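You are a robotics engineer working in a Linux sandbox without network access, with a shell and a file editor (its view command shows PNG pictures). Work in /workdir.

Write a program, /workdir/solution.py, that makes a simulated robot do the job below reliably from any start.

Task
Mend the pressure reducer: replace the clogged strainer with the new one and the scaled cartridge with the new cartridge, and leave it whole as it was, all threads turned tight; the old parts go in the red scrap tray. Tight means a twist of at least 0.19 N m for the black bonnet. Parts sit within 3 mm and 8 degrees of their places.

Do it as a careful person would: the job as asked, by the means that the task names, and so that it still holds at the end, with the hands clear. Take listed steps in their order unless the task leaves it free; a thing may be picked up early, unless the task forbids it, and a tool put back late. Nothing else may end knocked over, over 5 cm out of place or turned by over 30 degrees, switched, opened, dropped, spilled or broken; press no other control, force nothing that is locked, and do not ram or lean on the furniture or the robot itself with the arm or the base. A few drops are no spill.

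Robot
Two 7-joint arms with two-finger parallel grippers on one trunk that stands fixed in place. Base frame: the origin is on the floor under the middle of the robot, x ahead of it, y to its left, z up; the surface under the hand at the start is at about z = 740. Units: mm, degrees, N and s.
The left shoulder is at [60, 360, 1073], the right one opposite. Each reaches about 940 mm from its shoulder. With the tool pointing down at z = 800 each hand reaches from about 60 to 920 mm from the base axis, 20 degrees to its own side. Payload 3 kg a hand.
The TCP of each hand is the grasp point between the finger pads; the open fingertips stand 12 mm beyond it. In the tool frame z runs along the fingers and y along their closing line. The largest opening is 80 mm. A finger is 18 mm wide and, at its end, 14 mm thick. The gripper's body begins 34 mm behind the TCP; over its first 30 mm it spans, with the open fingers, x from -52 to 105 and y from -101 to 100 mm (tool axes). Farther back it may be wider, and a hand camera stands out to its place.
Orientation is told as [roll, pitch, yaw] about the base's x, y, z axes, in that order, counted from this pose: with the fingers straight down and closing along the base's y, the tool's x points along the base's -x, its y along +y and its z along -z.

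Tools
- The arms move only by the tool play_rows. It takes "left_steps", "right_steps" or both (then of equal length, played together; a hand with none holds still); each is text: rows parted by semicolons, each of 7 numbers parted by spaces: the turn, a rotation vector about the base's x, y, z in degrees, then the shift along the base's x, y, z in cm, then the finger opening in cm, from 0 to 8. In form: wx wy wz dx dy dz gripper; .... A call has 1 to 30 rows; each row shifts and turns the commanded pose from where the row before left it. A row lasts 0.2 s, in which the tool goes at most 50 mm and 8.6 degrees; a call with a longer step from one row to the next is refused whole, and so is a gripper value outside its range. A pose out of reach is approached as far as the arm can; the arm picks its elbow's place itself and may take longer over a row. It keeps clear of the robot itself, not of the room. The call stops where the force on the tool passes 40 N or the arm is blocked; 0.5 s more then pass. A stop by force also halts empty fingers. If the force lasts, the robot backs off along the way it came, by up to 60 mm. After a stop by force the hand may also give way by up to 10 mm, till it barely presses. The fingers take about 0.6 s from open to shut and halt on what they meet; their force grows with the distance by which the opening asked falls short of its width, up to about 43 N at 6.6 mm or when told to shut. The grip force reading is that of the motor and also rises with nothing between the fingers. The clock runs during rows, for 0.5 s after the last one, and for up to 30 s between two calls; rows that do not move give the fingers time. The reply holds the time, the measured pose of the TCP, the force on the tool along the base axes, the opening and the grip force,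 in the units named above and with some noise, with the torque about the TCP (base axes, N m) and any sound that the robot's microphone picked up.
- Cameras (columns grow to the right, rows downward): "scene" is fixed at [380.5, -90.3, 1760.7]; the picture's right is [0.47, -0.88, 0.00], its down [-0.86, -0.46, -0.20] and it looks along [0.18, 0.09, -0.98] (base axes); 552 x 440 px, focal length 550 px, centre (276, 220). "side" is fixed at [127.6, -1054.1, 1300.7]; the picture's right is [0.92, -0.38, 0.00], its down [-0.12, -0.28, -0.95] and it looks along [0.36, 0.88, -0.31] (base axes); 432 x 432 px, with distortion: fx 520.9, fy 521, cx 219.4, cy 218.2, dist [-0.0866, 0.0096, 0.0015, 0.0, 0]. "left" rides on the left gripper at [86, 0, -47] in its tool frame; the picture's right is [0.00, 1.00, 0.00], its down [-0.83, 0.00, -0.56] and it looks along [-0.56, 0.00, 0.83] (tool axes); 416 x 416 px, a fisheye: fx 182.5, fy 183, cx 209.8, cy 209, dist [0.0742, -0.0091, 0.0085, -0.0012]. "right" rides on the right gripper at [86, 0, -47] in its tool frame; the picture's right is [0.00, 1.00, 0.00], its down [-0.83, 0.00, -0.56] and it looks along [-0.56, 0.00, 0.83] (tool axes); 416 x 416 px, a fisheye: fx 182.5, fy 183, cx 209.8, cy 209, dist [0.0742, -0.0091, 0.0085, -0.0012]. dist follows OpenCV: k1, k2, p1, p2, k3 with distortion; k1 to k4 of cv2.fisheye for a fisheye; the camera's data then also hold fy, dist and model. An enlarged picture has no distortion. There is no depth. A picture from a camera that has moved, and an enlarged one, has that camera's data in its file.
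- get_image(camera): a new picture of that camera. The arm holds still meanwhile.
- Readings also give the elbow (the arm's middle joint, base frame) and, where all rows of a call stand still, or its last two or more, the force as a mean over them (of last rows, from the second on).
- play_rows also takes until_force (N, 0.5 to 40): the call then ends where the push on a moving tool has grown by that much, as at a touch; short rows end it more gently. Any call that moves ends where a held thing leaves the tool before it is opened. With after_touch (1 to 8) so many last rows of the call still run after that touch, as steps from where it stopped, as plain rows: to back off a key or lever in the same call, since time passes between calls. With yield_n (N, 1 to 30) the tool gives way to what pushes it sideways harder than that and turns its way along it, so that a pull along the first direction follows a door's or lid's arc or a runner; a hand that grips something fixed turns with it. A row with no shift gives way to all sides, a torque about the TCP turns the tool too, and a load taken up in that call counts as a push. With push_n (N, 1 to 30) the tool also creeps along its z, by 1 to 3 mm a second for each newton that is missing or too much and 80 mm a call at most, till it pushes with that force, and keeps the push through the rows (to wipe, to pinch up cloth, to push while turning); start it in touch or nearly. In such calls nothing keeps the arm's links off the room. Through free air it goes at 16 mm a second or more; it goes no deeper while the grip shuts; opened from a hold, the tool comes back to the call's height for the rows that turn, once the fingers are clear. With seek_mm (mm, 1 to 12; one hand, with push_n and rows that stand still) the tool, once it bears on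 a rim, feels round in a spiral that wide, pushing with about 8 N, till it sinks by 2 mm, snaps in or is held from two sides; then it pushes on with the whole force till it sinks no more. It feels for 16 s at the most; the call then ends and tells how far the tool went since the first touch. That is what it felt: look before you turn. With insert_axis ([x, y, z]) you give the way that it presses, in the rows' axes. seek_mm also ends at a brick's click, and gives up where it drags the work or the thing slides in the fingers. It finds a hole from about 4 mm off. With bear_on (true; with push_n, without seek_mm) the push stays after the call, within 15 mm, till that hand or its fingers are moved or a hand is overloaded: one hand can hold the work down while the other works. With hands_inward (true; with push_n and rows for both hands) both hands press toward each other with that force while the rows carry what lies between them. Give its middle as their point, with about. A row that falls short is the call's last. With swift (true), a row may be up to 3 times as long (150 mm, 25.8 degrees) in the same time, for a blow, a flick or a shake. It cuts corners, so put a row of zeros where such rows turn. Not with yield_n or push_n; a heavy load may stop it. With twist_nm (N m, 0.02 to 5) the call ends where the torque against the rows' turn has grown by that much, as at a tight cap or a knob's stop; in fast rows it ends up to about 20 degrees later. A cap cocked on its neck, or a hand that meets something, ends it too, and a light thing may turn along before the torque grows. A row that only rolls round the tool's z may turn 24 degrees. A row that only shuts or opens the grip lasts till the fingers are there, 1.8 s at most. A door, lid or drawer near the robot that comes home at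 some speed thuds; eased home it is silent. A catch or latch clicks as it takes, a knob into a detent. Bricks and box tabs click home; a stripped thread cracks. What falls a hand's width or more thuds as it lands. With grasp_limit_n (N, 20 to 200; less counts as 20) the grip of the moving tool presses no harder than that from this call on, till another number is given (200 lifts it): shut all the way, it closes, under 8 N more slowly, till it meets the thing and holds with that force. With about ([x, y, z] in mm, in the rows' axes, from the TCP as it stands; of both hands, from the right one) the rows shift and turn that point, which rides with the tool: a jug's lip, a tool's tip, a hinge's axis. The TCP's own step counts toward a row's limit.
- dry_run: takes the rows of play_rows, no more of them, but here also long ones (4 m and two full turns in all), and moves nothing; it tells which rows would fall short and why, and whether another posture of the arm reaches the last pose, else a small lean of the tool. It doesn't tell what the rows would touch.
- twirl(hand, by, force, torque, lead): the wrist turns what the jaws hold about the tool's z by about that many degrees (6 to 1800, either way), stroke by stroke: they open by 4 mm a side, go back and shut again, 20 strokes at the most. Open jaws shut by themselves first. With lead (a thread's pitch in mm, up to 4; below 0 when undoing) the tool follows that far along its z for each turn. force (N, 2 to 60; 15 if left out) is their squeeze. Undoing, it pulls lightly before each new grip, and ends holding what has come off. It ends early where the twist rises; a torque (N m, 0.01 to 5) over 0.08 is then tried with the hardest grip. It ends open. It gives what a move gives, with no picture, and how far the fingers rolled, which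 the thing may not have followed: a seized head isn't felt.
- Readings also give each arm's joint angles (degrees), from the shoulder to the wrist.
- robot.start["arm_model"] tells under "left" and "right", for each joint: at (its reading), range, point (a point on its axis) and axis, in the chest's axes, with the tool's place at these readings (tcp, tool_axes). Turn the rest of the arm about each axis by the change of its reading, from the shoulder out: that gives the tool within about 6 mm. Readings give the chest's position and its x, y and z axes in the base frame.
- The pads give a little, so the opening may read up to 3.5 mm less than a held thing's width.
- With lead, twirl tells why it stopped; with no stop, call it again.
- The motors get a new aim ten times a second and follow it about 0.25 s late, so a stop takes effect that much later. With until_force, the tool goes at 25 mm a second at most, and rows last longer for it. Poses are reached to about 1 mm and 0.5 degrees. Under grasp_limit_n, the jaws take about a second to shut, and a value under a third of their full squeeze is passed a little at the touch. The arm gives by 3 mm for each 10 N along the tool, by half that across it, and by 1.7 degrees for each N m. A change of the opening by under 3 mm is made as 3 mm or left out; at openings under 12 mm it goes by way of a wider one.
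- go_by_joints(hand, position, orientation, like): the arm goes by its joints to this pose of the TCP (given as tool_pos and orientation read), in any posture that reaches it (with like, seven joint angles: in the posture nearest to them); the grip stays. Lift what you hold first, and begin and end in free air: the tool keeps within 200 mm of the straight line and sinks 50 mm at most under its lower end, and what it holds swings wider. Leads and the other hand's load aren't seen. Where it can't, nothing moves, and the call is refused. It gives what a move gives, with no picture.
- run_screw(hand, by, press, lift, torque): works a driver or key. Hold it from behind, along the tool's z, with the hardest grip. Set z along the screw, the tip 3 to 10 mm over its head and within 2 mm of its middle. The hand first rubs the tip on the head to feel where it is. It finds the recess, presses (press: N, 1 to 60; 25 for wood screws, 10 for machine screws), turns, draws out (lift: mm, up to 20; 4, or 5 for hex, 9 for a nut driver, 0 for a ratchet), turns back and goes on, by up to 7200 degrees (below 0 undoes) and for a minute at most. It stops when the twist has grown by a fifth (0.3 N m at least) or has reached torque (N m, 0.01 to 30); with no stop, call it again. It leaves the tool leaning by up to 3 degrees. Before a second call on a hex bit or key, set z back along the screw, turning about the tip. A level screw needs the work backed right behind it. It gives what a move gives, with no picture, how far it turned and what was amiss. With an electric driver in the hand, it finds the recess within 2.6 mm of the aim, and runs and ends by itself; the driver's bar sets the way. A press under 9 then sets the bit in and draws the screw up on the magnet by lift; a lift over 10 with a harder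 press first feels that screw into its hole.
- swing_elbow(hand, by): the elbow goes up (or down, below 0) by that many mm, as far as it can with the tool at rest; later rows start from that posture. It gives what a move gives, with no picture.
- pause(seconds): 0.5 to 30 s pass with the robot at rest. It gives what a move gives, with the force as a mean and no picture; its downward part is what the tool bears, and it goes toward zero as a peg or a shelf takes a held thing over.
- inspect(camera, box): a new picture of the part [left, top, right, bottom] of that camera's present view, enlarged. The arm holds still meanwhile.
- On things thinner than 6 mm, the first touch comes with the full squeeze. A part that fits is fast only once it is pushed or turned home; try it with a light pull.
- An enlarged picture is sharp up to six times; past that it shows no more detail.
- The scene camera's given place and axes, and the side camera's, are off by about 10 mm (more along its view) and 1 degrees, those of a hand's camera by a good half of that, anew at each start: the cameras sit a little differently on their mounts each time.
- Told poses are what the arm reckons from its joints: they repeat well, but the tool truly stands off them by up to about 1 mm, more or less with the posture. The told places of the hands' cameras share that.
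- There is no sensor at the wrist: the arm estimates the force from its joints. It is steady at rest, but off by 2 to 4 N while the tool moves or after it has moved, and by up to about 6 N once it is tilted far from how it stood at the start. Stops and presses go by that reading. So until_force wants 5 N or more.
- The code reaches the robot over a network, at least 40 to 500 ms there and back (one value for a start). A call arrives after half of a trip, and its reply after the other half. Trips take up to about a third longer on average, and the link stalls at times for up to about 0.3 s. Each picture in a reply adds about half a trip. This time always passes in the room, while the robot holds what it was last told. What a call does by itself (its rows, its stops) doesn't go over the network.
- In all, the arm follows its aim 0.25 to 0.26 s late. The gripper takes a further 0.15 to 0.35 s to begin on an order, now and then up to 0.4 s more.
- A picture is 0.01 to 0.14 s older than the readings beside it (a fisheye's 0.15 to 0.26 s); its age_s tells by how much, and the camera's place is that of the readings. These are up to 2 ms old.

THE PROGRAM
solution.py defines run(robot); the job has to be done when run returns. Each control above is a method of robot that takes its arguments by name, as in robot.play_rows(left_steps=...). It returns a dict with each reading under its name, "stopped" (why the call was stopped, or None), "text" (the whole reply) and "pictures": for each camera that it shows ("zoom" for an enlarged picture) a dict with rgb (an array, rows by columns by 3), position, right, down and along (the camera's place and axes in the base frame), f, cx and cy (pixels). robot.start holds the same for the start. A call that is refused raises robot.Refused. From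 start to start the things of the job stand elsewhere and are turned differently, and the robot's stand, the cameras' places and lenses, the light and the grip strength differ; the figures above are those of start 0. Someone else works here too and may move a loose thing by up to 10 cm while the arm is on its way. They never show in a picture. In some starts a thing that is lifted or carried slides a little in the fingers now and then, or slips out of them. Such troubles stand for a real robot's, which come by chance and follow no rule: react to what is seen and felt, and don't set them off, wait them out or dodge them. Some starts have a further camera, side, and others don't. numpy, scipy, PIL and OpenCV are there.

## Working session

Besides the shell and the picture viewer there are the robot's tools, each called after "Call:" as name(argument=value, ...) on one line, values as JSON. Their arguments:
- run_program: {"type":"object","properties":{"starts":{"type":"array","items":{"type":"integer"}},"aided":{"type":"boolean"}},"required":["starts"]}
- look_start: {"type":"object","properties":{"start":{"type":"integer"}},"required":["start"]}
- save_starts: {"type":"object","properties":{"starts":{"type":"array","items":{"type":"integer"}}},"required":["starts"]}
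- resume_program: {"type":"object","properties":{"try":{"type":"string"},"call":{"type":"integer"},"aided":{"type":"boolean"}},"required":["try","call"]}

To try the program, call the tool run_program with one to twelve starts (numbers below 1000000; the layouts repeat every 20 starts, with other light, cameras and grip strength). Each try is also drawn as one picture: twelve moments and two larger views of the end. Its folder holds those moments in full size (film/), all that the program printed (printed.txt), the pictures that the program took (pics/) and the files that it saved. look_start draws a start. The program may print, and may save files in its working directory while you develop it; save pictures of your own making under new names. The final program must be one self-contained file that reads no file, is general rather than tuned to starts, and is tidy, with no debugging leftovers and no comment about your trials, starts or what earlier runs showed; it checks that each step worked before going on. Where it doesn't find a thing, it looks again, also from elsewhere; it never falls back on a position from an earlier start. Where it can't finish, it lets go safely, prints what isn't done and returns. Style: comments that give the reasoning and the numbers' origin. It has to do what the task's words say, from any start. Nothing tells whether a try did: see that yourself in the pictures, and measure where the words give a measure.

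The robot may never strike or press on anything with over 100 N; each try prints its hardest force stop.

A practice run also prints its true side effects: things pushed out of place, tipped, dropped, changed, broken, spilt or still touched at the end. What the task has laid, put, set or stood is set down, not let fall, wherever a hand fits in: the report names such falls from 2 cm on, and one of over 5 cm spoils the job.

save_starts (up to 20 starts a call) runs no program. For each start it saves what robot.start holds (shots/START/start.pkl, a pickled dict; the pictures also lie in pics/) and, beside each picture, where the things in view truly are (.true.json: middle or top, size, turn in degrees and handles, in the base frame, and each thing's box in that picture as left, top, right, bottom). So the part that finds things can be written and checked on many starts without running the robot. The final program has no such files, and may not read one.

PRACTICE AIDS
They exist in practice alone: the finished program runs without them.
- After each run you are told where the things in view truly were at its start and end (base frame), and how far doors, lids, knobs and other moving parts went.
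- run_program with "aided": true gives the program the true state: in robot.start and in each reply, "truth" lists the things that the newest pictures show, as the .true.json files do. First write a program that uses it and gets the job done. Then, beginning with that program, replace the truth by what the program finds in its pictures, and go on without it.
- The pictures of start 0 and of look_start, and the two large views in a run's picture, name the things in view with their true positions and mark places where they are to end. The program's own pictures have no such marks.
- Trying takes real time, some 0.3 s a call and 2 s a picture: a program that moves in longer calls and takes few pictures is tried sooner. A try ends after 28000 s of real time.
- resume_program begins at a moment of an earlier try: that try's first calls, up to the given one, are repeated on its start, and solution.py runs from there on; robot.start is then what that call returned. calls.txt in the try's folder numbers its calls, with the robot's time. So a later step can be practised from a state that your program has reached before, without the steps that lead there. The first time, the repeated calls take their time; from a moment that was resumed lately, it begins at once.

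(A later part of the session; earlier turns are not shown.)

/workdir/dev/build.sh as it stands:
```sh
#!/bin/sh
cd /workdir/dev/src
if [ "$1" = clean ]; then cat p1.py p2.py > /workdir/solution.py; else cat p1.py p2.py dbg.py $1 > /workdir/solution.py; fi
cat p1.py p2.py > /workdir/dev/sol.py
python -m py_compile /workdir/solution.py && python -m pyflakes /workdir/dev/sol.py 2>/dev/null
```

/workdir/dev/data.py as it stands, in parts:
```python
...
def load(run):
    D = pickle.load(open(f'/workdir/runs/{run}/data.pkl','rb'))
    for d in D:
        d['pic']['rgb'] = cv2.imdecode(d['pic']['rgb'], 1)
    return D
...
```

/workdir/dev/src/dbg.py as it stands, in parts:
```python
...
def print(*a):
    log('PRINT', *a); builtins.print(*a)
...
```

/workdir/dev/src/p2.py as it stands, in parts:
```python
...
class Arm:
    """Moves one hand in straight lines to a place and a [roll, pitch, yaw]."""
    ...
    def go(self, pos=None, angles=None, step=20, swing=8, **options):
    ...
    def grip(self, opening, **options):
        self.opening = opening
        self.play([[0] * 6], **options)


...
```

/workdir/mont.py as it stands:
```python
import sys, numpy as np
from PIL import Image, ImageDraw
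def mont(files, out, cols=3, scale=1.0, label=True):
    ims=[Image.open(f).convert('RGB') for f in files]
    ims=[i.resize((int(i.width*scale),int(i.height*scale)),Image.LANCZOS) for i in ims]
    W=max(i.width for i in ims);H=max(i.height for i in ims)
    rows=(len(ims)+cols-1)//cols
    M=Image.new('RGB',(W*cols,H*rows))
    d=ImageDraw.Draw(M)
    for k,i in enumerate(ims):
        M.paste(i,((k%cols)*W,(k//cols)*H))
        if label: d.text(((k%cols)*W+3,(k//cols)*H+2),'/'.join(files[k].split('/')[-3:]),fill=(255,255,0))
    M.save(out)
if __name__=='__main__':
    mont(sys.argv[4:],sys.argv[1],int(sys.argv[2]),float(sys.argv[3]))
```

Call:
run_program(starts=[3010,3011,3012,3013,3014,3015,3016,3017,3018,3019])

```text
start 3010: the program ran to its end; ended at 796 s after 524 calls; force stops 0; side effects: none; picture: runs/054_start3010/film.png
truly, at the start (base frame, mm): new strainer middle [660.0, -15.0, 759.0], turned 33.0 degrees; new cartridge middle [672.0, 65.0, 769.0], turned -63.0 degrees; black bonnet middle [535.0, 15.0, 857.0], turned -90.0 degrees; scrap top [469.0, 217.0, 744.0], turned -86.0 degrees; long cut tube middle [640.0, 310.0, 754.0], turned 0.0 degrees; long cut tube middle [688.0, 310.0, 754.0], turned 0.0 degrees; long cut tube middle [592.0, 310.0, 754.0], turned 0.0 degrees; red-handled ball valve middle [504.0, 399.0, 765.0], turned -84.0 degrees; red scrap tray middle [469.0, 217.0, 754.0], turned -86.0 degrees; bright copper tee middle [447.0, 336.0, 749.0], turned 175.0 degrees
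truly, at the end (base frame, mm): new strainer middle [535.0, 15.0, 803.0], turned 33.0 degrees; new cartridge middle [535.0, 15.0, 818.0], turned -64.0 degrees; black bonnet middle [535.0, 15.0, 857.0], turned 93.0 degrees; clogged strainer middle [493.0, 218.0, 763.0], turned -91.0 degrees; scaled cartridge middle [445.0, 218.0, 773.0], turned -90.0 degrees; scrap top [469.0, 217.0, 744.0], turned -86.0 degrees; red scrap tray middle [469.0, 217.0, 754.0], turned -86.0 degrees; long cut tube middle [592.0, 310.0, 754.0], turned 0.0 degrees; bright copper tee middle [447.0, 336.0, 749.0], turned 175.0 degrees; red-handled ball valve middle [504.0, 399.0, 765.0], turned -84.0 degrees; long cut tube middle [640.0, 310.0, 754.0], turned 0.0 degrees; long cut tube middle [688.0, 310.0, 754.0], turned 0.0 degrees; bright end cap middle [452.0, 445.0, 747.0], turned 90.0 degrees; bright end cap middle [444.0, 500.0, 747.0], turned 90.0 degrees; bright copper elbow middle [517.0, 506.0, 749.0], turned 155.0 degrees; bright end cap middle [450.0, 555.0, 747.0], turned 90.0 degrees
The bonnet sinks no more and bears a twist of 0.44 N m.
Done.

start 3011: the program ran to its end; ended at 909 s after 559 calls; force stops 0; side effects: none; picture: runs/054_start3011/film.png
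truly, at the start (base frame, mm): new strainer middle [693.0, 26.0, 759.0], turned -14.0 degrees; new cartridge middle [679.0, -174.0, 769.0], turned 154.0 degrees; black bonnet middle [535.0, -85.0, 857.0], turned -90.0 degrees; scrap top [481.0, 118.0, 744.0], turned -98.0 degrees; long cut tube middle [592.0, 210.0, 754.0], turned 0.0 degrees; long cut tube middle [640.0, 210.0, 754.0], turned 0.0 degrees; long cut tube middle [688.0, 210.0, 754.0], turned 0.0 degrees; red-handled ball valve middle [504.0, 299.0, 765.0], turned -84.0 degrees; red scrap tray middle [481.0, 118.0, 754.0], turned -98.0 degrees; bright copper tee middle [447.0, 236.0, 749.0], turned 175.0 degrees; bright end cap middle [452.0, 345.0, 747.0], turned 90.0 degrees
truly, at the end (base frame, mm): new strainer middle [536.0, -85.0, 803.0], turned -14.0 degrees; new cartridge middle [536.0, -85.0, 818.0], turned 154.0 degrees; black bonnet middle [535.0, -85.0, 857.0], turned 94.0 degrees; clogged strainer middle [506.0, 116.0, 763.0], turned -90.0 degrees; scaled cartridge middle [458.0, 124.0, 773.0], turned -90.0 degrees; scrap top [481.0, 118.0, 744.0], turned -98.0 degrees; red scrap tray middle [481.0, 118.0, 754.0], turned -98.0 degrees; long cut tube middle [592.0, 210.0, 754.0], turned 0.0 degrees; bright copper tee middle [447.0, 236.0, 749.0], turned 175.0 degrees; long cut tube middle [640.0, 210.0, 754.0], turned 0.0 degrees; red-handled ball valve middle [504.0, 299.0, 765.0], turned -84.0 degrees; long cut tube middle [688.0, 210.0, 754.0], turned 0.0 degrees; bright end cap middle [452.0, 345.0, 747.0], turned 90.0 degrees; blue-handled ball valve middle [484.0, 512.0, 765.0], turned -98.0 degrees; bright end cap middle [450.0, 455.0, 747.0], turned 90.0 degrees; bright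 copper elbow middle [518.0, 406.0, 749.0], turned 155.0 degrees
The bonnet sinks no more and bears a twist of 0.52 N m.
Done.

start 3012: the program ran to its end; ended at 989 s after 568 calls; force stops 0; side effects: none; picture: runs/054_start3012/film.png
truly, at the start (base frame, mm): new strainer middle [717.0, -67.0, 759.0], turned 91.0 degrees; new cartridge middle [469.0, -162.0, 769.0], turned -175.0 degrees; black bonnet middle [535.0, -85.0, 857.0], turned -90.0 degrees; scrap top [507.0, 86.0, 744.0], turned -77.0 degrees; long cut tube middle [640.0, 210.0, 754.0], turned 0.0 degrees; long cut tube middle [592.0, 210.0, 754.0], turned 0.0 degrees; long cut tube middle [688.0, 210.0, 754.0], turned 0.0 degrees; red-handled ball valve middle [504.0, 299.0, 765.0], turned -84.0 degrees
truly, at the end (base frame, mm): new strainer middle [534.0, -85.0, 803.0], turned 95.0 degrees; new cartridge middle [534.0, -85.0, 818.0], turned -174.0 degrees; black bonnet middle [535.0, -85.0, 857.0], turned 95.0 degrees; clogged strainer middle [484.0, 80.0, 763.0], turned -148.0 degrees; scaled cartridge middle [533.0, 91.0, 773.0], turned -90.0 degrees; scrap top [507.0, 86.0, 744.0], turned -77.0 degrees; red scrap tray middle [507.0, 86.0, 754.0], turned -77.0 degrees; bright copper tee middle [447.0, 236.0, 749.0], turned 175.0 degrees; long cut tube middle [592.0, 210.0, 754.0], turned 0.0 degrees; long cut tube middle [640.0, 210.0, 754.0], turned 0.0 degrees; red-handled ball valve middle [504.0, 299.0, 765.0], turned -84.0 degrees; long cut tube middle [688.0, 210.0, 754.0], turned 0.0 degrees; bright end cap middle [452.0, 345.0, 747.0], turned 90.0 degrees; blue-handled ball valve middle [484.0, 512.0, 765.0], turned -98.0 degrees; bright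 end cap middle [450.0, 455.0, 747.0], turned 90.0 degrees; bright end cap middle [444.0, 400.0, 747.0], turned 90.0 degrees
Trouble: the arm fell short
The bonnet sinks no more and bears a twist of 0.50 N m.
Done.

start 3013: the program ran to its end; ended at 840 s after 549 calls; force stops 0; side effects: none; picture: runs/054_start3013/film.png
truly, at the start (base frame, mm): new strainer middle [442.0, -42.0, 759.0], turned -111.0 degrees; new cartridge middle [616.0, 20.0, 769.0], turned 67.0 degrees; black bonnet middle [535.0, -85.0, 857.0], turned -90.0 degrees; scrap top [473.0, 123.0, 744.0], turned -71.0 degrees; red-handled ball valve middle [504.0, 299.0, 765.0], turned -84.0 degrees; long cut tube middle [592.0, 210.0, 754.0], turned 0.0 degrees; long cut tube middle [640.0, 210.0, 754.0], turned 0.0 degrees; bright copper tee middle [447.0, 236.0, 749.0], turned 175.0 degrees; red scrap tray middle [473.0, 123.0, 754.0], turned -71.0 degrees; long cut tube middle [688.0, 210.0, 754.0], turned 0.0 degrees; bright end cap middle [452.0, 345.0, 747.0], turned 90.0 degrees; bright copper elbow middle [518.0, 406.0, 749.0], turned 155.0 degrees; bright end cap middle [444.0, 400.0, 747.0], turned 90.0 degrees; bright end cap middle [450.0, 455.0, 747.0], turned 90.0 degrees
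truly, at the end (base frame, mm): new strainer middle [535.0, -85.0, 803.0], turned -110.0 degrees; new cartridge middle [535.0, -85.0, 818.0], turned 68.0 degrees; black bonnet middle [535.0, -85.0, 857.0], turned 93.0 degrees; clogged strainer middle [449.0, 116.0, 763.0], turned -90.0 degrees; scaled cartridge middle [496.0, 133.0, 773.0], turned -30.0 degrees; scrap top [473.0, 123.0, 744.0], turned -71.0 degrees; red scrap tray middle [473.0, 123.0, 754.0], turned -71.0 degrees; bright copper tee middle [447.0, 236.0, 749.0], turned 175.0 degrees; long cut tube middle [592.0, 210.0, 754.0], turned 0.0 degrees; red-handled ball valve middle [504.0, 299.0, 765.0], turned -84.0 degrees; long cut tube middle [640.0, 210.0, 754.0], turned 0.0 degrees; bright end cap middle [452.0, 345.0, 747.0], turned 90.0 degrees; long cut tube middle [688.0, 210.0, 754.0], turned 0.0 degrees; blue-handled ball valve middle [484.0, 512.0, 765.0], turned -98.0 degrees; bright end cap middle [450.0, 455.0, 747.0], turned 90.0 degrees; bright end cap middle [444.0, 400.0, 747.0], turned 90.0 degrees
The bonnet sinks no more and bears a twist of 0.48 N m.
Done.

start 3014: the program ran to its end; ended at 830 s after 534 calls; force stops 0; side effects: none; picture: runs/054_start3014/film.png
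truly, at the start (base frame, mm): new strainer middle [595.0, -87.0, 759.0], turned -55.0 degrees; new cartridge middle [465.0, -176.0, 769.0], turned -95.0 degrees; black bonnet middle [485.0, -35.0, 857.0], turned -90.0 degrees; scrap top [438.0, 158.0, 744.0], turned -116.0 degrees; pressure reducer leaflet middle [795.0, -53.0, 873.0], turned -93.0 degrees; long cut tube middle [542.0, 260.0, 754.0], turned 0.0 degrees; long cut tube middle [590.0, 260.0, 754.0], turned 0.0 degrees; long cut tube middle [638.0, 260.0, 754.0], turned 0.0 degrees; red-handled ball valve middle [454.0, 349.0, 765.0], turned -84.0 degrees; red scrap tray middle [438.0, 158.0, 754.0], turned -116.0 degrees; bright copper tee middle [397.0, 286.0, 749.0], turned 175.0 degrees
truly, at the end (base frame, mm): new strainer middle [486.0, -35.0, 803.0], turned -55.0 degrees; new cartridge middle [486.0, -35.0, 818.0], turned -98.0 degrees; black bonnet middle [485.0, -35.0, 857.0], turned 92.0 degrees; clogged strainer middle [459.0, 147.0, 763.0], turned -134.0 degrees; scaled cartridge middle [417.0, 170.0, 773.0], turned -90.0 degrees; scrap top [438.0, 158.0, 744.0], turned -116.0 degrees; red scrap tray middle [438.0, 158.0, 754.0], turned -116.0 degrees; long cut tube middle [542.0, 260.0, 754.0], turned 0.0 degrees; bright copper tee middle [397.0, 286.0, 749.0], turned 175.0 degrees; long cut tube middle [590.0, 260.0, 754.0], turned 0.0 degrees; red-handled ball valve middle [454.0, 349.0, 765.0], turned -84.0 degrees; long cut tube middle [638.0, 260.0, 754.0], turned 0.0 degrees; bright end cap middle [402.0, 395.0, 747.0], turned 90.0 degrees; blue-handled ball valve middle [434.0, 562.0, 765.0], turned -98.0 degrees; bright end cap middle [400.0, 505.0, 747.0], turned 90.0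 degrees; bright end cap middle [394.0, 450.0, 747.0], turned 90.0 degrees
Trouble: the spring plate may have been moved
The bonnet sinks no more and bears a twist of 0.73 N m.
Done.

start 3015: the program ran to its end; ended at 818 s after 532 calls; force stops 0; side effects: none; picture: runs/054_start3015/film.png
truly, at the start (base frame, mm): new strainer middle [602.0, -153.0, 759.0], turned 46.0 degrees; new cartridge middle [686.0, 37.0, 769.0], turned -31.0 degrees; black bonnet middle [535.0, 15.0, 857.0], turned -90.0 degrees; scrap top [479.0, 192.0, 744.0], turned -57.0 degrees; long cut tube middle [592.0, 310.0, 754.0], turned 0.0 degrees; pressure reducer leaflet middle [895.0, 15.0, 873.0], turned -82.0 degrees; long cut tube middle [640.0, 310.0, 754.0], turned 0.0 degrees; red scrap tray middle [479.0, 192.0, 754.0], turned -57.0 degrees; long cut tube middle [688.0, 310.0, 754.0], turned 0.0 degrees; blue soldering case middle [745.0, -470.0, 759.0], turned -90.0 degrees; red-handled ball valve middle [504.0, 399.0, 765.0], turned -84.0 degrees
truly, at the end (base frame, mm): new strainer middle [536.0, 15.0, 803.0], turned 46.0 degrees; new cartridge middle [536.0, 15.0, 818.0], turned -30.0 degrees; black bonnet middle [535.0, 15.0, 857.0], turned 92.0 degrees; clogged strainer middle [461.0, 178.0, 763.0], turned 165.0 degrees; scaled cartridge middle [500.0, 205.0, 773.0], turned -90.0 degrees; scrap top [479.0, 192.0, 744.0], turned -57.0 degrees; red scrap tray middle [479.0, 192.0, 754.0], turned -57.0 degrees; bright copper tee middle [447.0, 336.0, 749.0], turned 175.0 degrees; long cut tube middle [592.0, 310.0, 754.0], turned 0.0 degrees; red-handled ball valve middle [504.0, 399.0, 765.0], turned -84.0 degrees; long cut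 tube middle [640.0, 310.0, 754.0], turned 0.0 degrees; long cut tube middle [688.0, 310.0, 754.0], turned 0.0 degrees; bright end cap middle [452.0, 445.0, 747.0], turned 90.0 degrees; bright end cap middle [444.0, 500.0, 747.0], turned 90.0 degrees; bright end cap middle [450.0, 555.0, 747.0], turned 90.0 degrees; blue-handled ball valve middle [484.0, 612.0, 765.0], turned -98.0 degrees
The bonnet sinks no more and bears a twist of 0.48 N m.
Done.

start 3016: the program ran to its end; ended at 889 s after 525 calls; force stops 0; side effects: none; picture: runs/054_start3016/film.png
truly, at the start (base frame, mm): new strainer middle [455.0, -261.0, 759.0], turned 88.0 degrees; new cartridge middle [636.0, -231.0, 769.0], turned -148.0 degrees; black bonnet middle [535.0, -135.0, 857.0], turned -90.0 degrees; scrap top [487.0, 53.0, 744.0], turned -62.0 degrees; red scrap tray middle [487.0, 53.0, 754.0], turned -62.0 degrees
truly, at the end (base frame, mm): new strainer middle [536.0, -135.0, 803.0], turned 88.0 degrees; new cartridge middle [535.0, -136.0, 818.0], turned -148.0 degrees; black bonnet middle [535.0, -135.0, 857.0], turned 48.0 degrees; clogged strainer middle [466.0, 43.0, 763.0], turned -74.0 degrees; scaled cartridge middle [506.0, 66.0, 773.0], turned -90.0 degrees; scrap top [487.0, 53.0, 744.0], turned -62.0 degrees; red scrap tray middle [487.0, 53.0, 754.0], turned -62.0 degrees; bright copper tee middle [447.0, 186.0, 749.0], turned 175.0 degrees; long cut tube middle [592.0, 160.0, 754.0], turned 0.0 degrees; red-handled ball valve middle [504.0, 249.0, 765.0], turned -84.0 degrees; long cut tube middle [640.0, 160.0, 754.0], turned 0.0 degrees; long cut tube middle [688.0, 160.0, 754.0], turned 0.0 degrees; bright end cap middle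 [452.0, 295.0, 747.0], turned 90.0 degrees; blue-handled ball valve middle [484.0, 462.0, 765.0], turned -98.0 degrees; medium cut tube middle [558.0, 522.0, 778.0], turned 90.0 degrees; bright copper tee middle [457.0, 534.0, 749.0], turned -172.0 degrees
The bonnet sinks no more and bears a twist of 0.52 N m.
Done.

start 3017: the program ran to its end; ended at 857 s after 573 calls; force stops 0; side effects: none; picture: runs/054_start3017/film.png
truly, at the start (base frame, mm): new strainer middle [472.0, 4.0, 759.0], turned 91.0 degrees; new cartridge middle [718.0, -144.0, 769.0], turned -159.0 degrees; black bonnet middle [535.0, -35.0, 857.0], turned -90.0 degrees; scrap top [475.0, 160.0, 744.0], turned -97.0 degrees; long cut tube middle [592.0, 260.0, 754.0], turned 0.0 degrees; long cut tube middle [640.0, 260.0, 754.0], turned 0.0 degrees; long cut tube middle [688.0, 260.0, 754.0], turned 0.0 degrees; red scrap tray middle [475.0, 160.0, 754.0], turned -97.0 degrees; red-handled ball valve middle [504.0, 349.0, 765.0], turned -84.0 degrees
truly, at the end (base frame, mm): new strainer middle [536.0, -35.0, 803.0], turned 91.0 degrees; new cartridge middle [536.0, -35.0, 818.0], turned -159.0 degrees; black bonnet middle [535.0, -35.0, 857.0], turned 93.0 degrees; clogged strainer middle [499.0, 161.0, 763.0], turned -73.0 degrees; scaled cartridge middle [452.0, 163.0, 773.0], turned -90.0 degrees; scrap top [475.0, 160.0, 744.0], turned -97.0 degrees; red scrap tray middle [475.0, 160.0, 754.0], turned -97.0 degrees; long cut tube middle [592.0, 260.0, 754.0], turned 0.0 degrees; bright copper tee middle [447.0, 286.0, 749.0], turned 175.0 degrees; red-handled ball valve middle [504.0, 349.0, 765.0], turned -84.0 degrees; long cut tube middle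 [640.0, 260.0, 754.0], turned 0.0 degrees; long cut tube middle [688.0, 260.0, 754.0], turned 0.0 degrees; bright end cap middle [452.0, 395.0, 747.0], turned 90.0 degrees; blue-handled ball valve middle [484.0, 562.0, 765.0], turned -98.0 degrees; bright end cap middle [444.0, 450.0, 747.0], turned 90.0 degrees; bright end cap middle [450.0, 505.0, 747.0], turned 90.0 degrees
The bonnet sinks no more and bears a twist of 0.71 N m.
Done.

start 3018: the program ran to its end; ended at 896 s after 537 calls; force stops 0; side effects: none; picture: runs/054_start3018/film.png
truly, at the start (base frame, mm): new strainer middle [431.0, -142.0, 759.0], turned 62.0 degrees; new cartridge middle [391.0, 61.0, 769.0], turned 160.0 degrees; black bonnet middle [485.0, 15.0, 857.0], turned -90.0 degrees; scrap top [471.0, 189.0, 744.0], turned -78.0 degrees; long cut tube middle [638.0, 310.0, 754.0], turned 0.0 degrees; long cut tube middle [590.0, 310.0, 754.0], turned 0.0 degrees; long cut tube middle [542.0, 310.0, 754.0], turned 0.0 degrees; red scrap tray middle [471.0, 189.0, 754.0], turned -78.0 degrees; pressure reducer leaflet middle [864.0, 27.0, 873.0], turned -76.0 degrees; red-handled ball valve middle [454.0, 399.0, 765.0], turned -84.0 degrees; bright copper tee middle [397.0, 336.0, 749.0], turned 175.0 degrees; riser leaflet middle [849.0, 500.0, 873.0], turned -90.0 degrees
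truly, at the end (base frame, mm): new strainer middle [485.0, 15.0, 803.0], turned 62.0 degrees; new cartridge middle [484.0, 15.0, 818.0], turned 160.0 degrees; black bonnet middle [485.0, 15.0, 857.0], turned 91.0 degrees; clogged strainer middle [447.0, 182.0, 763.0], turned -105.0 degrees; scaled cartridge middle [494.0, 194.0, 773.0], turned -90.0 degrees; scrap top [471.0, 189.0, 744.0], turned -78.0 degrees; red scrap tray middle [471.0, 189.0, 754.0], turned -78.0 degrees; long cut tube middle [542.0, 310.0, 754.0], turned 0.0 degrees; bright copper tee middle [397.0, 336.0, 749.0], turned 175.0 degrees; long cut tube middle [590.0, 310.0, 754.0], turned 0.0 degrees; red-handled ball valve middle [454.0, 399.0, 765.0], turned -84.0 degrees; long cut tube middle [638.0, 310.0, 754.0], turned 0.0 degrees; bright end cap middle [402.0, 445.0, 747.0], turned 90.0 degrees; bright end cap middle [394.0, 500.0, 747.0], turned 90.0 degrees; bright end cap middle [400.0, 555.0, 747.0], turned 90.0 degrees; bright copper elbow middle [467.0, 506.0, 749.0], turned 155.0 degrees
The bonnet sinks no more and bears a twist of 0.50 N m.
Done.

start 3019: the program ran to its end; ended at 909 s after 564 calls; force stops 0; side effects: none; picture: runs/054_start3019/film.png
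truly, at the start (base frame, mm): new strainer middle [572.0, -194.0, 759.0], turned 148.0 degrees; new cartridge middle [401.0, -122.0, 769.0], turned 122.0 degrees; black bonnet middle [485.0, -85.0, 857.0], turned -90.0 degrees; scrap top [479.0, 95.0, 744.0], turned -87.0 degrees; long cut tube middle [542.0, 210.0, 754.0], turned 0.0 degrees; long cut tube middle [590.0, 210.0, 754.0], turned 0.0 degrees; red-handled ball valve middle [454.0, 299.0, 765.0], turned -84.0 degrees; blue soldering case middle [695.0, -570.0, 759.0], turned -90.0 degrees; long cut tube middle [638.0, 210.0, 754.0], turned 0.0 degrees
truly, at the end (base frame, mm): new strainer middle [486.0, -85.0, 803.0], turned 148.0 degrees; new cartridge middle [486.0, -85.0, 818.0], turned 122.0 degrees; black bonnet middle [485.0, -85.0, 857.0], turned 94.0 degrees; clogged strainer middle [455.0, 92.0, 763.0], turned -90.0 degrees; scaled cartridge middle [503.0, 97.0, 773.0], turned -90.0 degrees; scrap top [479.0, 95.0, 744.0], turned -87.0 degrees; red scrap tray middle [479.0, 95.0, 754.0], turned -87.0 degrees; long cut tube middle [542.0, 210.0, 754.0], turned 0.0 degrees; bright copper tee middle [397.0, 236.0, 749.0], turned 175.0 degrees; long cut tube middle [590.0, 210.0, 754.0], turned 0.0 degrees; red-handled ball valve middle [454.0, 299.0, 765.0], turned -84.0 degrees; long cut tube middle [638.0, 210.0, 754.0], turned 0.0 degrees; blue-handled ball valve middle [434.0, 512.0, 765.0], turned -98.0 degrees; bright end cap middle [402.0, 345.0, 747.0], turned 90.0 degrees; medium cut tube middle [508.0, 572.0, 778.0], turned 90.0 degrees; bright end cap middle [400.0, 455.0, 747.0], turned 90.0 degrees
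The bonnet sinks no more and bears a twist of 0.61 N m.
Done.
```

```bash
cd /workdir/runs; ls 054_start3016 054_start3016/film; tail -60 054_start3016/calls.txt | cut -c1-220; echo; cat 054_start3016/printed.txt
```

```text
054_start3016:
calls.txt
film
film.png
pics
printed.txt
solution.py

054_start3016/film:
00_0s.png
01_36s.png
02_75s.png
03_98s.png
04_146s.png
05_207s.png
06_293s.png
07_404s.png
08_564s.png
09_664s.png
10_780s.png
11_889s.png
466 780.9 s play_rows
467 782.1 s play_rows
468 784.9 s play_rows
469 786.6 s play_rows
470 786.9 s inspect
471 791.3 s play_rows
472 793.0 s play_rows
473 794.2 s play_rows
474 797.0 s play_rows
475 799.1 s play_rows
476 799.3 s inspect
477 803.8 s play_rows
478 805.5 s play_rows
479 806.7 s play_rows
480 809.4 s play_rows
481 811.4 s play_rows
482 811.8 s inspect
483 816.2 s play_rows
484 817.7 s play_rows
485 818.9 s play_rows
486 821.7 s play_rows
487 823.3 s play_rows
488 823.6 s inspect
489 828.0 s play_rows
490 829.5 s play_rows
491 830.6 s play_rows
492 833.4 s play_rows
493 835.6 s play_rows
494 835.9 s inspect
495 840.4 s play_rows
496 841.7 s play_rows
497 842.9 s play_rows
498 845.7 s play_rows
499 847.8 s play_rows
500 848.1 s inspect
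501 849.9 s play_rows
502 851.1 s play_rows
503 852.4 s play_rows
504 853.3 s play_rows
505 854.8 s play_rows
506 857.0 s play_rows
507 858.4 s play_rows
508 860.3 s play_rows
509 861.7 s play_rows
510 863.5 s play_rows
511 864.9 s play_rows
512 866.2 s play_rows
513 868.0 s play_rows
514 869.2 s play_rows
515 870.5 s play_rows
516 872.1 s play_rows
517 872.3 s inspect
518 873.2 s dry_run
519 875.7 s play_rows
520 879.0 s play_rows
521 879.2 s inspect
522 882.1 s dry_run
523 883.5 s play_rows
524 883.8 s inspect
525 888.6 s play_rows

The bonnet sinks no more and bears a twist of 0.52 N m.
Done.
```

View /workdir/runs/054_start3016/film.png

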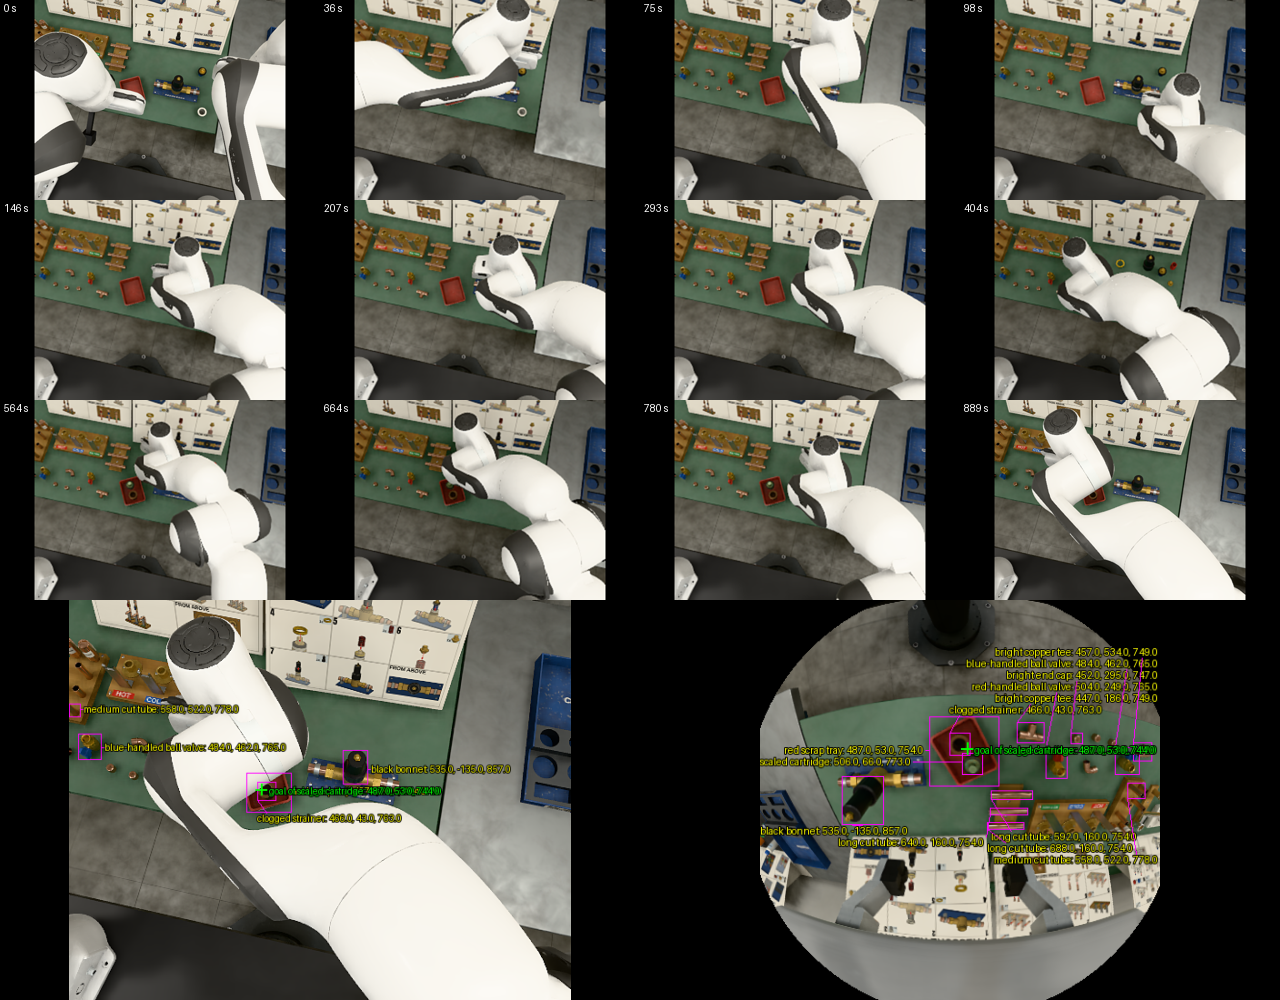

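```bash
cd /workdir/dev && cat > src/x9.py <<'E'


def run(robot):
    arm = Arm(robot, 'right')

    def truth():
        r = robot.get_image(camera='right')
        for t in r['truth'] if isinstance(r['truth'], list) else r['truth'].get('things', r['truth']):
            if 'bonnet' in str(t):
                return t
        return r['truth']

    print(truth())
    arm.opening = 60
    arm.go([535, -135, 1000], [0, 0, 90])
    arm.go([535, -135, 879], [0, 0, 90], step=6, until_force=8)
    print(arm.pos, truth())
    arm.go(angles=[0, 0, 96], swing=3)
    arm.go(angles=[0, 0, 90], swing=3)
    idle = arm.torque[2]
    arm.grip(0, grasp_limit_n=200)
    for yaw in range(87, 20, -3):
        arm.go(angles=[0, 0, yaw], swing=3)
        print(yaw, round(arm.torque[2] - idle, 3), truth())
    arm.grip(60)
    print(truth())
E
cat src/p1.py src/p2.py src/x9.py > ../solution.py; python -m py_compile ../solution.py
```

```text
(no output)
```

Call:
resume_program(try="054_start3016", call=525, aided=true)

```text
start 3016: the program crashed; ended at 910 s after 16 calls; force stops 1, the hardest at 40 N; side effects: pv bonnet is still touched; picture: runs/055_start3016/film.png
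truly, at the start (base frame, mm): new strainer middle [455.0, -261.0, 759.0], turned 88.0 degrees; new cartridge middle [636.0, -231.0, 769.0], turned -148.0 degrees; black bonnet middle [535.0, -135.0, 857.0], turned -90.0 degrees; scrap top [487.0, 53.0, 744.0], turned -62.0 degrees; red scrap tray middle [487.0, 53.0, 754.0], turned -62.0 degrees
truly, at the end (base frame, mm): new strainer middle [536.0, -135.0, 803.0], turned 88.0 degrees; new cartridge middle [535.0, -136.0, 818.0], turned -148.0 degrees; black bonnet middle [535.0, -135.0, 857.0], turned 48.0 degrees; clogged strainer middle [466.0, 43.0, 763.0], turned -74.0 degrees; scaled cartridge middle [506.0, 66.0, 773.0], turned -90.0 degrees; scrap top [487.0, 53.0, 744.0], turned -62.0 degrees; red scrap tray middle [487.0, 53.0, 754.0], turned -62.0 degrees; pressure reducer leaflet middle [836.0, -94.0, 873.0], turned -88.0 degrees; long cut tube middle [592.0, 160.0, 754.0], turned 0.0 degrees; long cut tube middle [640.0, 160.0, 754.0], turned 0.0 degrees; long cut tube middle [688.0, 160.0, 754.0], turned 0.0 degrees; bright copper tee middle [447.0, 186.0, 749.0], turned 175.0 degrees; blue-handled ball valve middle [484.0, 462.0, 765.0], turned -98.0 degrees; red-handled ball valve middle [504.0, 249.0, 765.0], turned -84.0 degrees; medium cut tube middle [558.0, 522.0, 778.0], turned 90.0 degrees; bright copper tee middle [457.0, 534.0, 749.0], turned -172.0 degrees
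{'name': 'black bonnet', 'centre': [535.0, -135.0, 857.0], 'size': [49.0, 49.0, 102.0], 'yaw': 48.0, 'tilt': 0, 'foot_top_z': [806.0, 908.0]}
[ 535.6 -135.2  879.2] {'name': 'black bonnet', 'centre': [535.0, -135.0, 857.0], 'size': [49.0, 49.0, 102.0], 'yaw': 48.0, 'tilt': 0, 'foot_top_z': [806.0, 908.0]}
87 0.66 {'name': 'black bonnet', 'centre': [535.0, -135.0, 857.0], 'size': [49.0, 49.0, 102.0], 'yaw': 48.0, 'tilt': 0, 'foot_top_z': [806.0, 908.0]}
84 0.59 {'name': 'black bonnet', 'centre': [535.0, -135.0, 857.0], 'size': [49.0, 49.0, 102.0], 'yaw': 48.0, 'tilt': 0, 'foot_top_z': [806.0, 908.0]}
81 0.49 {'name': 'black bonnet', 'centre': [535.0, -135.0, 857.0], 'size': [49.0, 49.0, 102.0], 'yaw': 48.0, 'tilt': 0, 'foot_top_z': [806.0, 908.0]}
78 0.59 {'name': 'black bonnet', 'centre': [535.0, -135.0, 857.0], 'size': [49.0, 49.0, 102.0], 'yaw': 48.0, 'tilt': 0, 'foot_top_z': [806.0, 908.0]}
Traceback (most recent call last):
  File "solution.py", line 1789, in run
    arm.go(angles=[0, 0, yaw], swing=3)
    ~~~~~~^^^^^^^^^^^^^^^^^^^^^^^^^^^^^
  File "solution.py", line 930, in go
    if self.play(self.rows(pos, angles, step, swing), **options):
       ~~~~~~~~~^^^^^^^^^^^^^^^^^^^^^^^^^^^^^^^^^^^^^^^^^^^^^^^^
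  File "solution.py", line 924, in play
    raise Trouble(reply['stopped'].split(';')[0])
<run_path>.Trouble: stopped in row 2 (right hand): the force on the tool passed its limit at 40 N (the readings are from after the stop)
```

```bash
cd /workdir/dev && ./build.sh clean && cmp ../solution.py clean_054.py && cmp ../solution.py ../runs/054_start3016/solution.py && echo restored; cat mont.py | head -30; ls ../runs/054_start3014/pics | grep -c png; ls ../runs/054_start3014/pics | grep png | tr '\n' ' '
```

```text
import cv2, numpy as np, glob, sys
d,a,b=sys.argv[1],int(sys.argv[2]),int(sys.argv[3]); every=int(sys.argv[4]) if len(sys.argv)>4 else 1
fs=[f for f in sorted(glob.glob(f'/workdir/runs/{d}/pics/*.png'),key=lambda f:int(f.split('/')[-1].split('_')[0])) if '/000_' not in f]
calls=[l.split() for l in open(f'/workdir/runs/{d}/calls.txt') if l[0].isdigit()]
pc=[c for c in calls if c[3] in('get_image','inspect')]
sel=[(c,f) for c,f in zip(pc,fs) if a<=int(c[0])<=b][::every][:18]
ims=[]
for c,n in sel:
    im=cv2.resize(cv2.imread(n),(280,280)); cv2.putText(im,c[0]+' '+n.split('/')[-1],(5,15),0,0.5,(0,255,255),1); ims.append(im)
while len(ims)%6: ims.append(ims[0]*0)
cv2.imwrite('/workdir/dev/m.png',np.vstack([np.hstack(ims[k:k+6]) for k in range(0,len(ims),6)]))
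152
000_left.png 000_right.png 000_scene.png 000_side.png 004_left.png 005_zoom.png 006_zoom.png 007_zoom.png 009_left.png 010_zoom.png 013_zoom.png 015_zoom.png 018_zoom.png 020_zoom.png 023_zoom.png 025_zoom.png 028_zoom.png 030_zoom.png 036_right.png 037_zoom.png 039_zoom.png 042_zoom.png 044_zoom.png 047_zoom.png 049_zoom.png 052_zoom.png 054_zoom.png 057_zoom.png 061_right.png 064_right.png 066_right.png 068_right.png 069_right.png 070_right.png 072_zoom.png 077_zoom.png 078_right.png 080_zoom.png 086_zoom.png 091_right.png 101_right.png 102_zoom.png 107_zoom.png 152_right.png 153_zoom.png 155_right.png 156_zoom.png 159_zoom.png 164_zoom.png 168_right.png 169_zoom.png 180_right.png 184_right.png 187_right.png 188_zoom.png 191_zoom.png 196_zoom.png 200_right.png 201_zoom.png 211_right.png 214_right.png 215_zoom.png 219_zoom.png 223_zoom.png 227_right.png 228_zoom.png 239_right.png 242_right.png 246_right.png 247_zoom.png 250_zoom.png 254_zoom.png 258_right.png 259_zoom.png 270_right.png 272_right.png 276_right.png 277_right.png 279_zoom.png 282_zoom.png 286_zoom.png 290_right.png 291_zoom.png 302_right.png 304_right.png 307_right.png 308_right.png 312_zoom.png 315_zoom.png 319_zoom.png 324_right.png 325_zoom.png 334_right.png 338_zoom.png 339_zoom.png 343_zoom.png 348_zoom.png 352_right.png 353_zoom.png 361_right.png 365_zoom.png 366_zoom.png 371_zoom.png 375_zoom.png 379_right.png 380_zoom.png 389_right.png 393_right.png 397_zoom.png 398_zoom.png 401_zoom.png 405_zoom.png 409_right.png 410_zoom.png 419_right.png 423_zoom.png 424_zoom.png 427_zoom.png 431_zoom.png 436_right.png 437_zoom.png 441_right.png 442_zoom.png 446_zoom.png 450_right.png 451_zoom.png 460_right.png 463_zoom.png 464_zoom.png 467_zoom.png 471_zoom.png 475_right.png 476_zoom.png 485_right.png 488_zoom.png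 489_zoom.png 494_zoom.png 499_zoom.png 502_right.png 503_zoom.png 511_zoom.png 517_zoom.png 524_zoom.png 530_zoom.png 536_zoom.png 542_zoom.png 549_zoom.png 555_zoom.png 561_zoom.png 579_zoom.png 583_zoom.png 586_zoom.png 
```

View /workdir/runs/054_start3014/film.png

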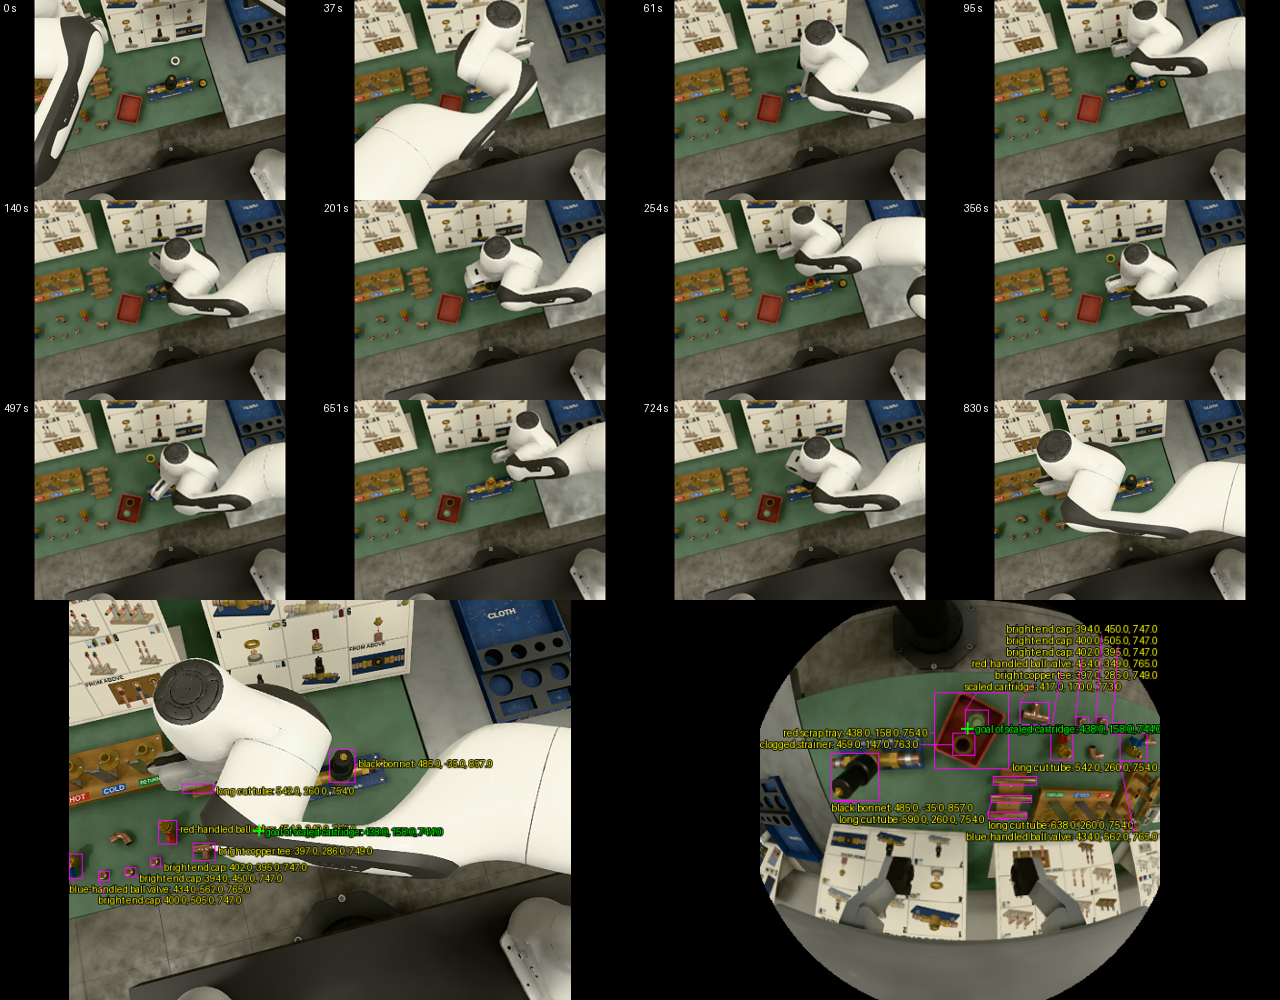

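View /workdir/runs/054_start3012/film.png

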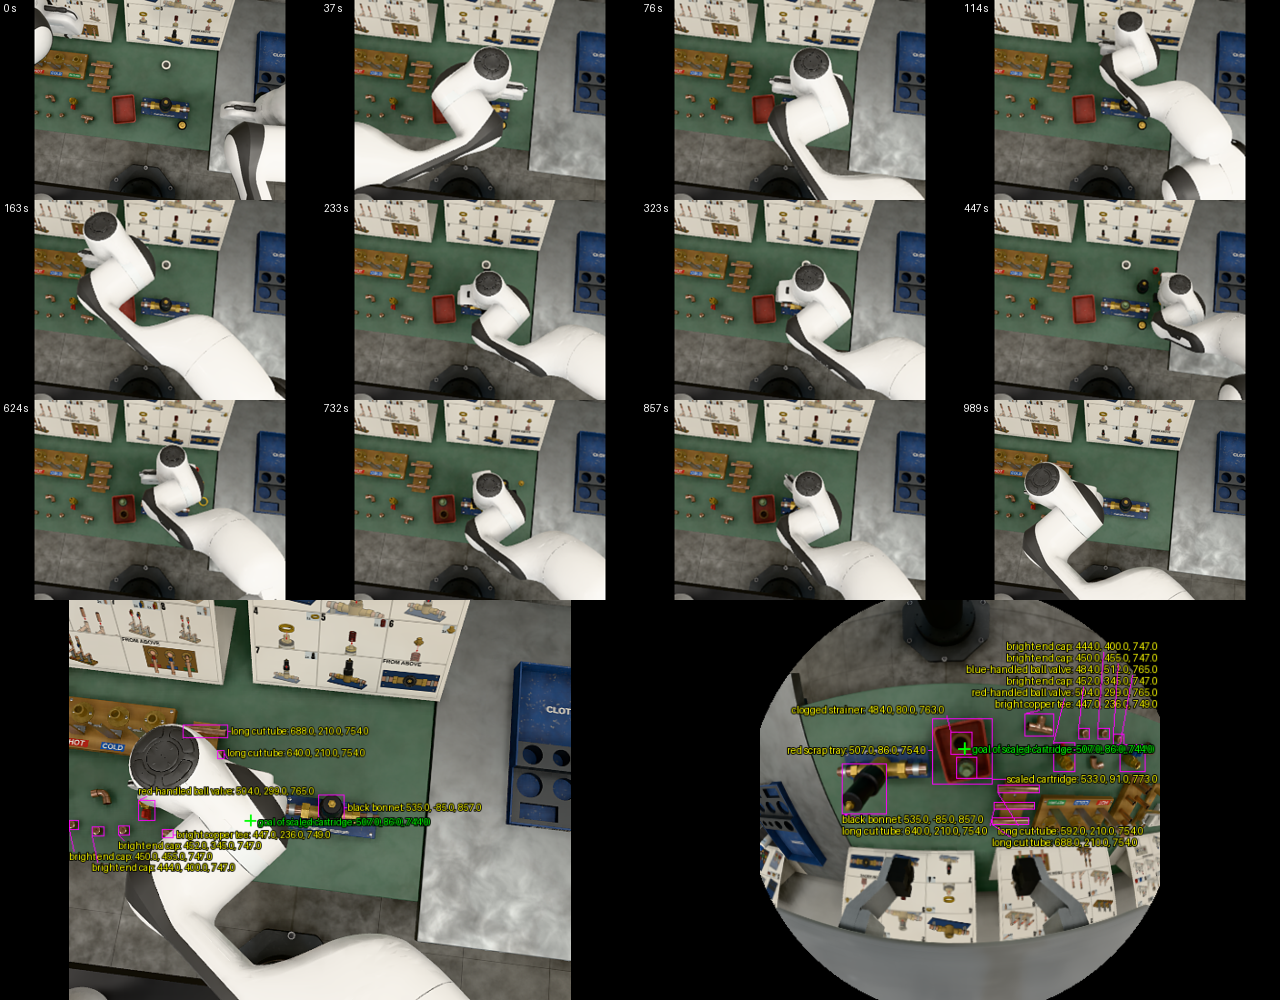

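```bash
cd /workdir/runs && sed -n 58,100p 054_start3012/calls.txt | tr '\n' ';'; echo; python - <<'E'
import json,glob
for f in sorted(glob.glob('/workdir/runs/054_start3012/pics/*.json'),key=lambda f:int(f.split('/')[-1].split('_')[0]))[26:52]:
    if 'true' in f: continue
    d=json.load(open(f)); print(f.split('/')[-1],[round(v) for v in d['position']],[round(v,2) for v in d['along']])
E
cd /workdir && python dev/mont.py 054_start3014 385 420
```

```text
58 101.7 s get_image;59 103.4 s inspect;60 105.8 s inspect;61 108.1 s inspect;62 111.9 s inspect;63 114.2 s dry_run;64 115.5 s play_rows;65 117.7 s play_rows;66 118.0 s get_image;67 120.8 s inspect;68 123.5 s inspect;69 125.8 s inspect;70 128.4 s inspect;71 130.8 s dry_run;72 132.8 s play_rows;73 133.1 s get_image;74 135.5 s inspect;75 138.6 s inspect;76 140.9 s inspect;77 143.9 s inspect;78 146.4 s dry_run;79 148.0 s play_rows;80 148.3 s get_image;81 150.7 s inspect;82 153.2 s inspect;83 155.8 s inspect;84 158.4 s dry_run;85 160.6 s play_rows;86 161.0 s get_image;87 163.2 s inspect;88 165.9 s dry_run;89 169.0 s play_rows;90 172.5 s play_rows;91 172.8 s inspect;92 175.6 s dry_run;93 177.5 s play_rows;94 180.2 s play_rows;95 185.1 s play_rows;96 185.4 s get_image;97 189.6 s play_rows;98 193.1 s play_rows;99 194.7 s play_rows;100 195.9 s play_rows;
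061_right.json [449, -85, 1085] [0.56, -0.0, -0.83]
063_right.json [535, -84, 1085] [0.56, -0.0, -0.83]
065_right.json [535, -84, 1085] [0.56, -0.0, -0.83]
066_right.json [535, -84, 1085] [0.56, -0.0, -0.83]
067_zoom.json [535, -84, 1085] [0.56, -0.0, -0.83]
072_zoom.json [631, -68, 913] [0.56, -0.0, -0.83]
073_right.json [631, -68, 913] [0.56, -0.0, -0.83]
075_zoom.json [631, -68, 913] [0.56, -0.0, -0.83]
076_zoom.json [631, -68, 913] [0.56, -0.0, -0.83]
077_zoom.json [631, -68, 913] [0.56, -0.0, -0.83]
079_zoom.json [631, -68, 913] [0.56, -0.0, -0.83]
084_right.json [490, -85, 976] [0.56, -0.0, -0.83]
085_zoom.json [490, -85, 976] [0.56, -0.0, -0.83]
087_zoom.json [490, -85, 976] [0.56, -0.0, -0.83]
088_zoom.json [490, -85, 976] [0.56, -0.0, -0.83]
089_zoom.json [490, -85, 976] [0.56, -0.0, -0.83]
093_right.json [535, -84, 1086] [0.56, -0.0, -0.83]
094_zoom.json [535, -84, 1086] [0.56, -0.0, -0.83]
096_zoom.json [535, -84, 1086] [0.56, -0.0, -0.83]
097_zoom.json [535, -84, 1086] [0.56, -0.0, -0.83]
098_zoom.json [535, -84, 1086] [0.56, -0.0, -0.83]
102_right.json [450, -85, 1085] [0.56, 0.0, -0.83]
103_zoom.json [450, -85, 1085] [0.56, 0.0, -0.83]
104_zoom.json [450, -85, 1085] [0.56, 0.0, -0.83]
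106_zoom.json [450, -85, 1085] [0.56, 0.0, -0.83]
109_right.json [510, 64, 1084] [0.56, 0.0, -0.83]
```

View /workdir/dev/m.png

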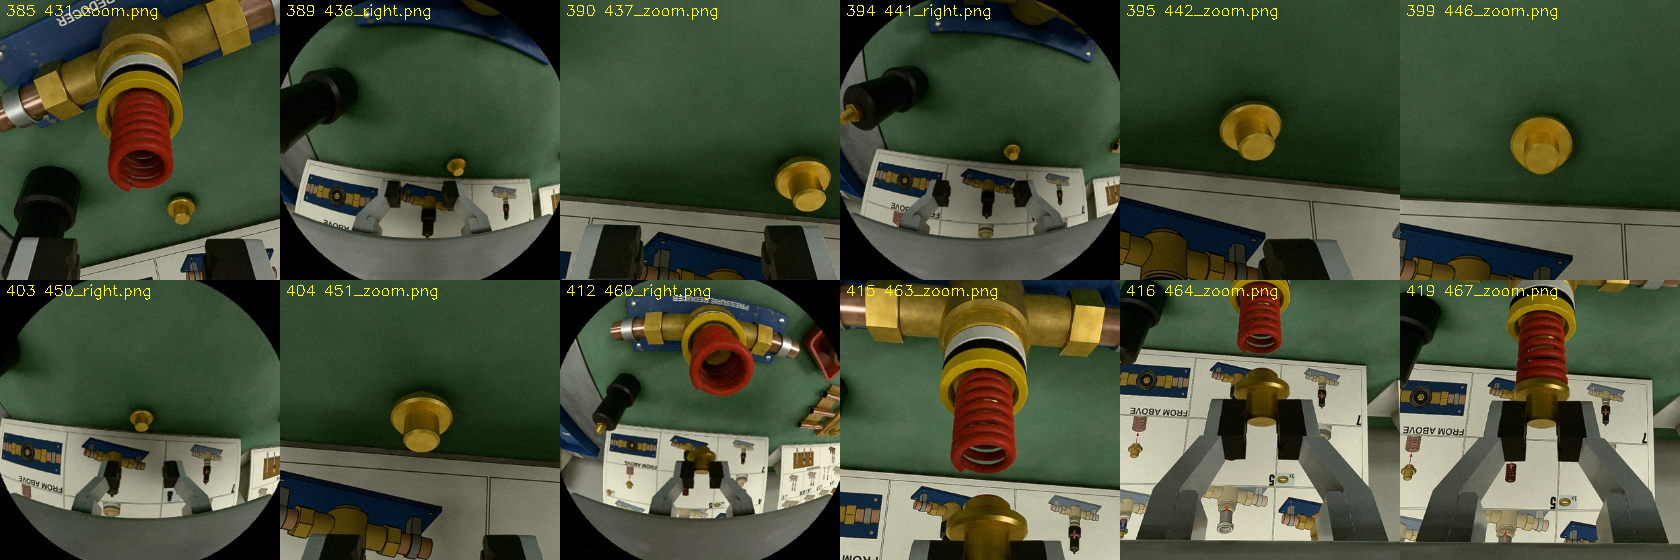

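```bash
cd /workdir && python dev/mont.py 054_start3012 58 92
```

```text
(no output)
```

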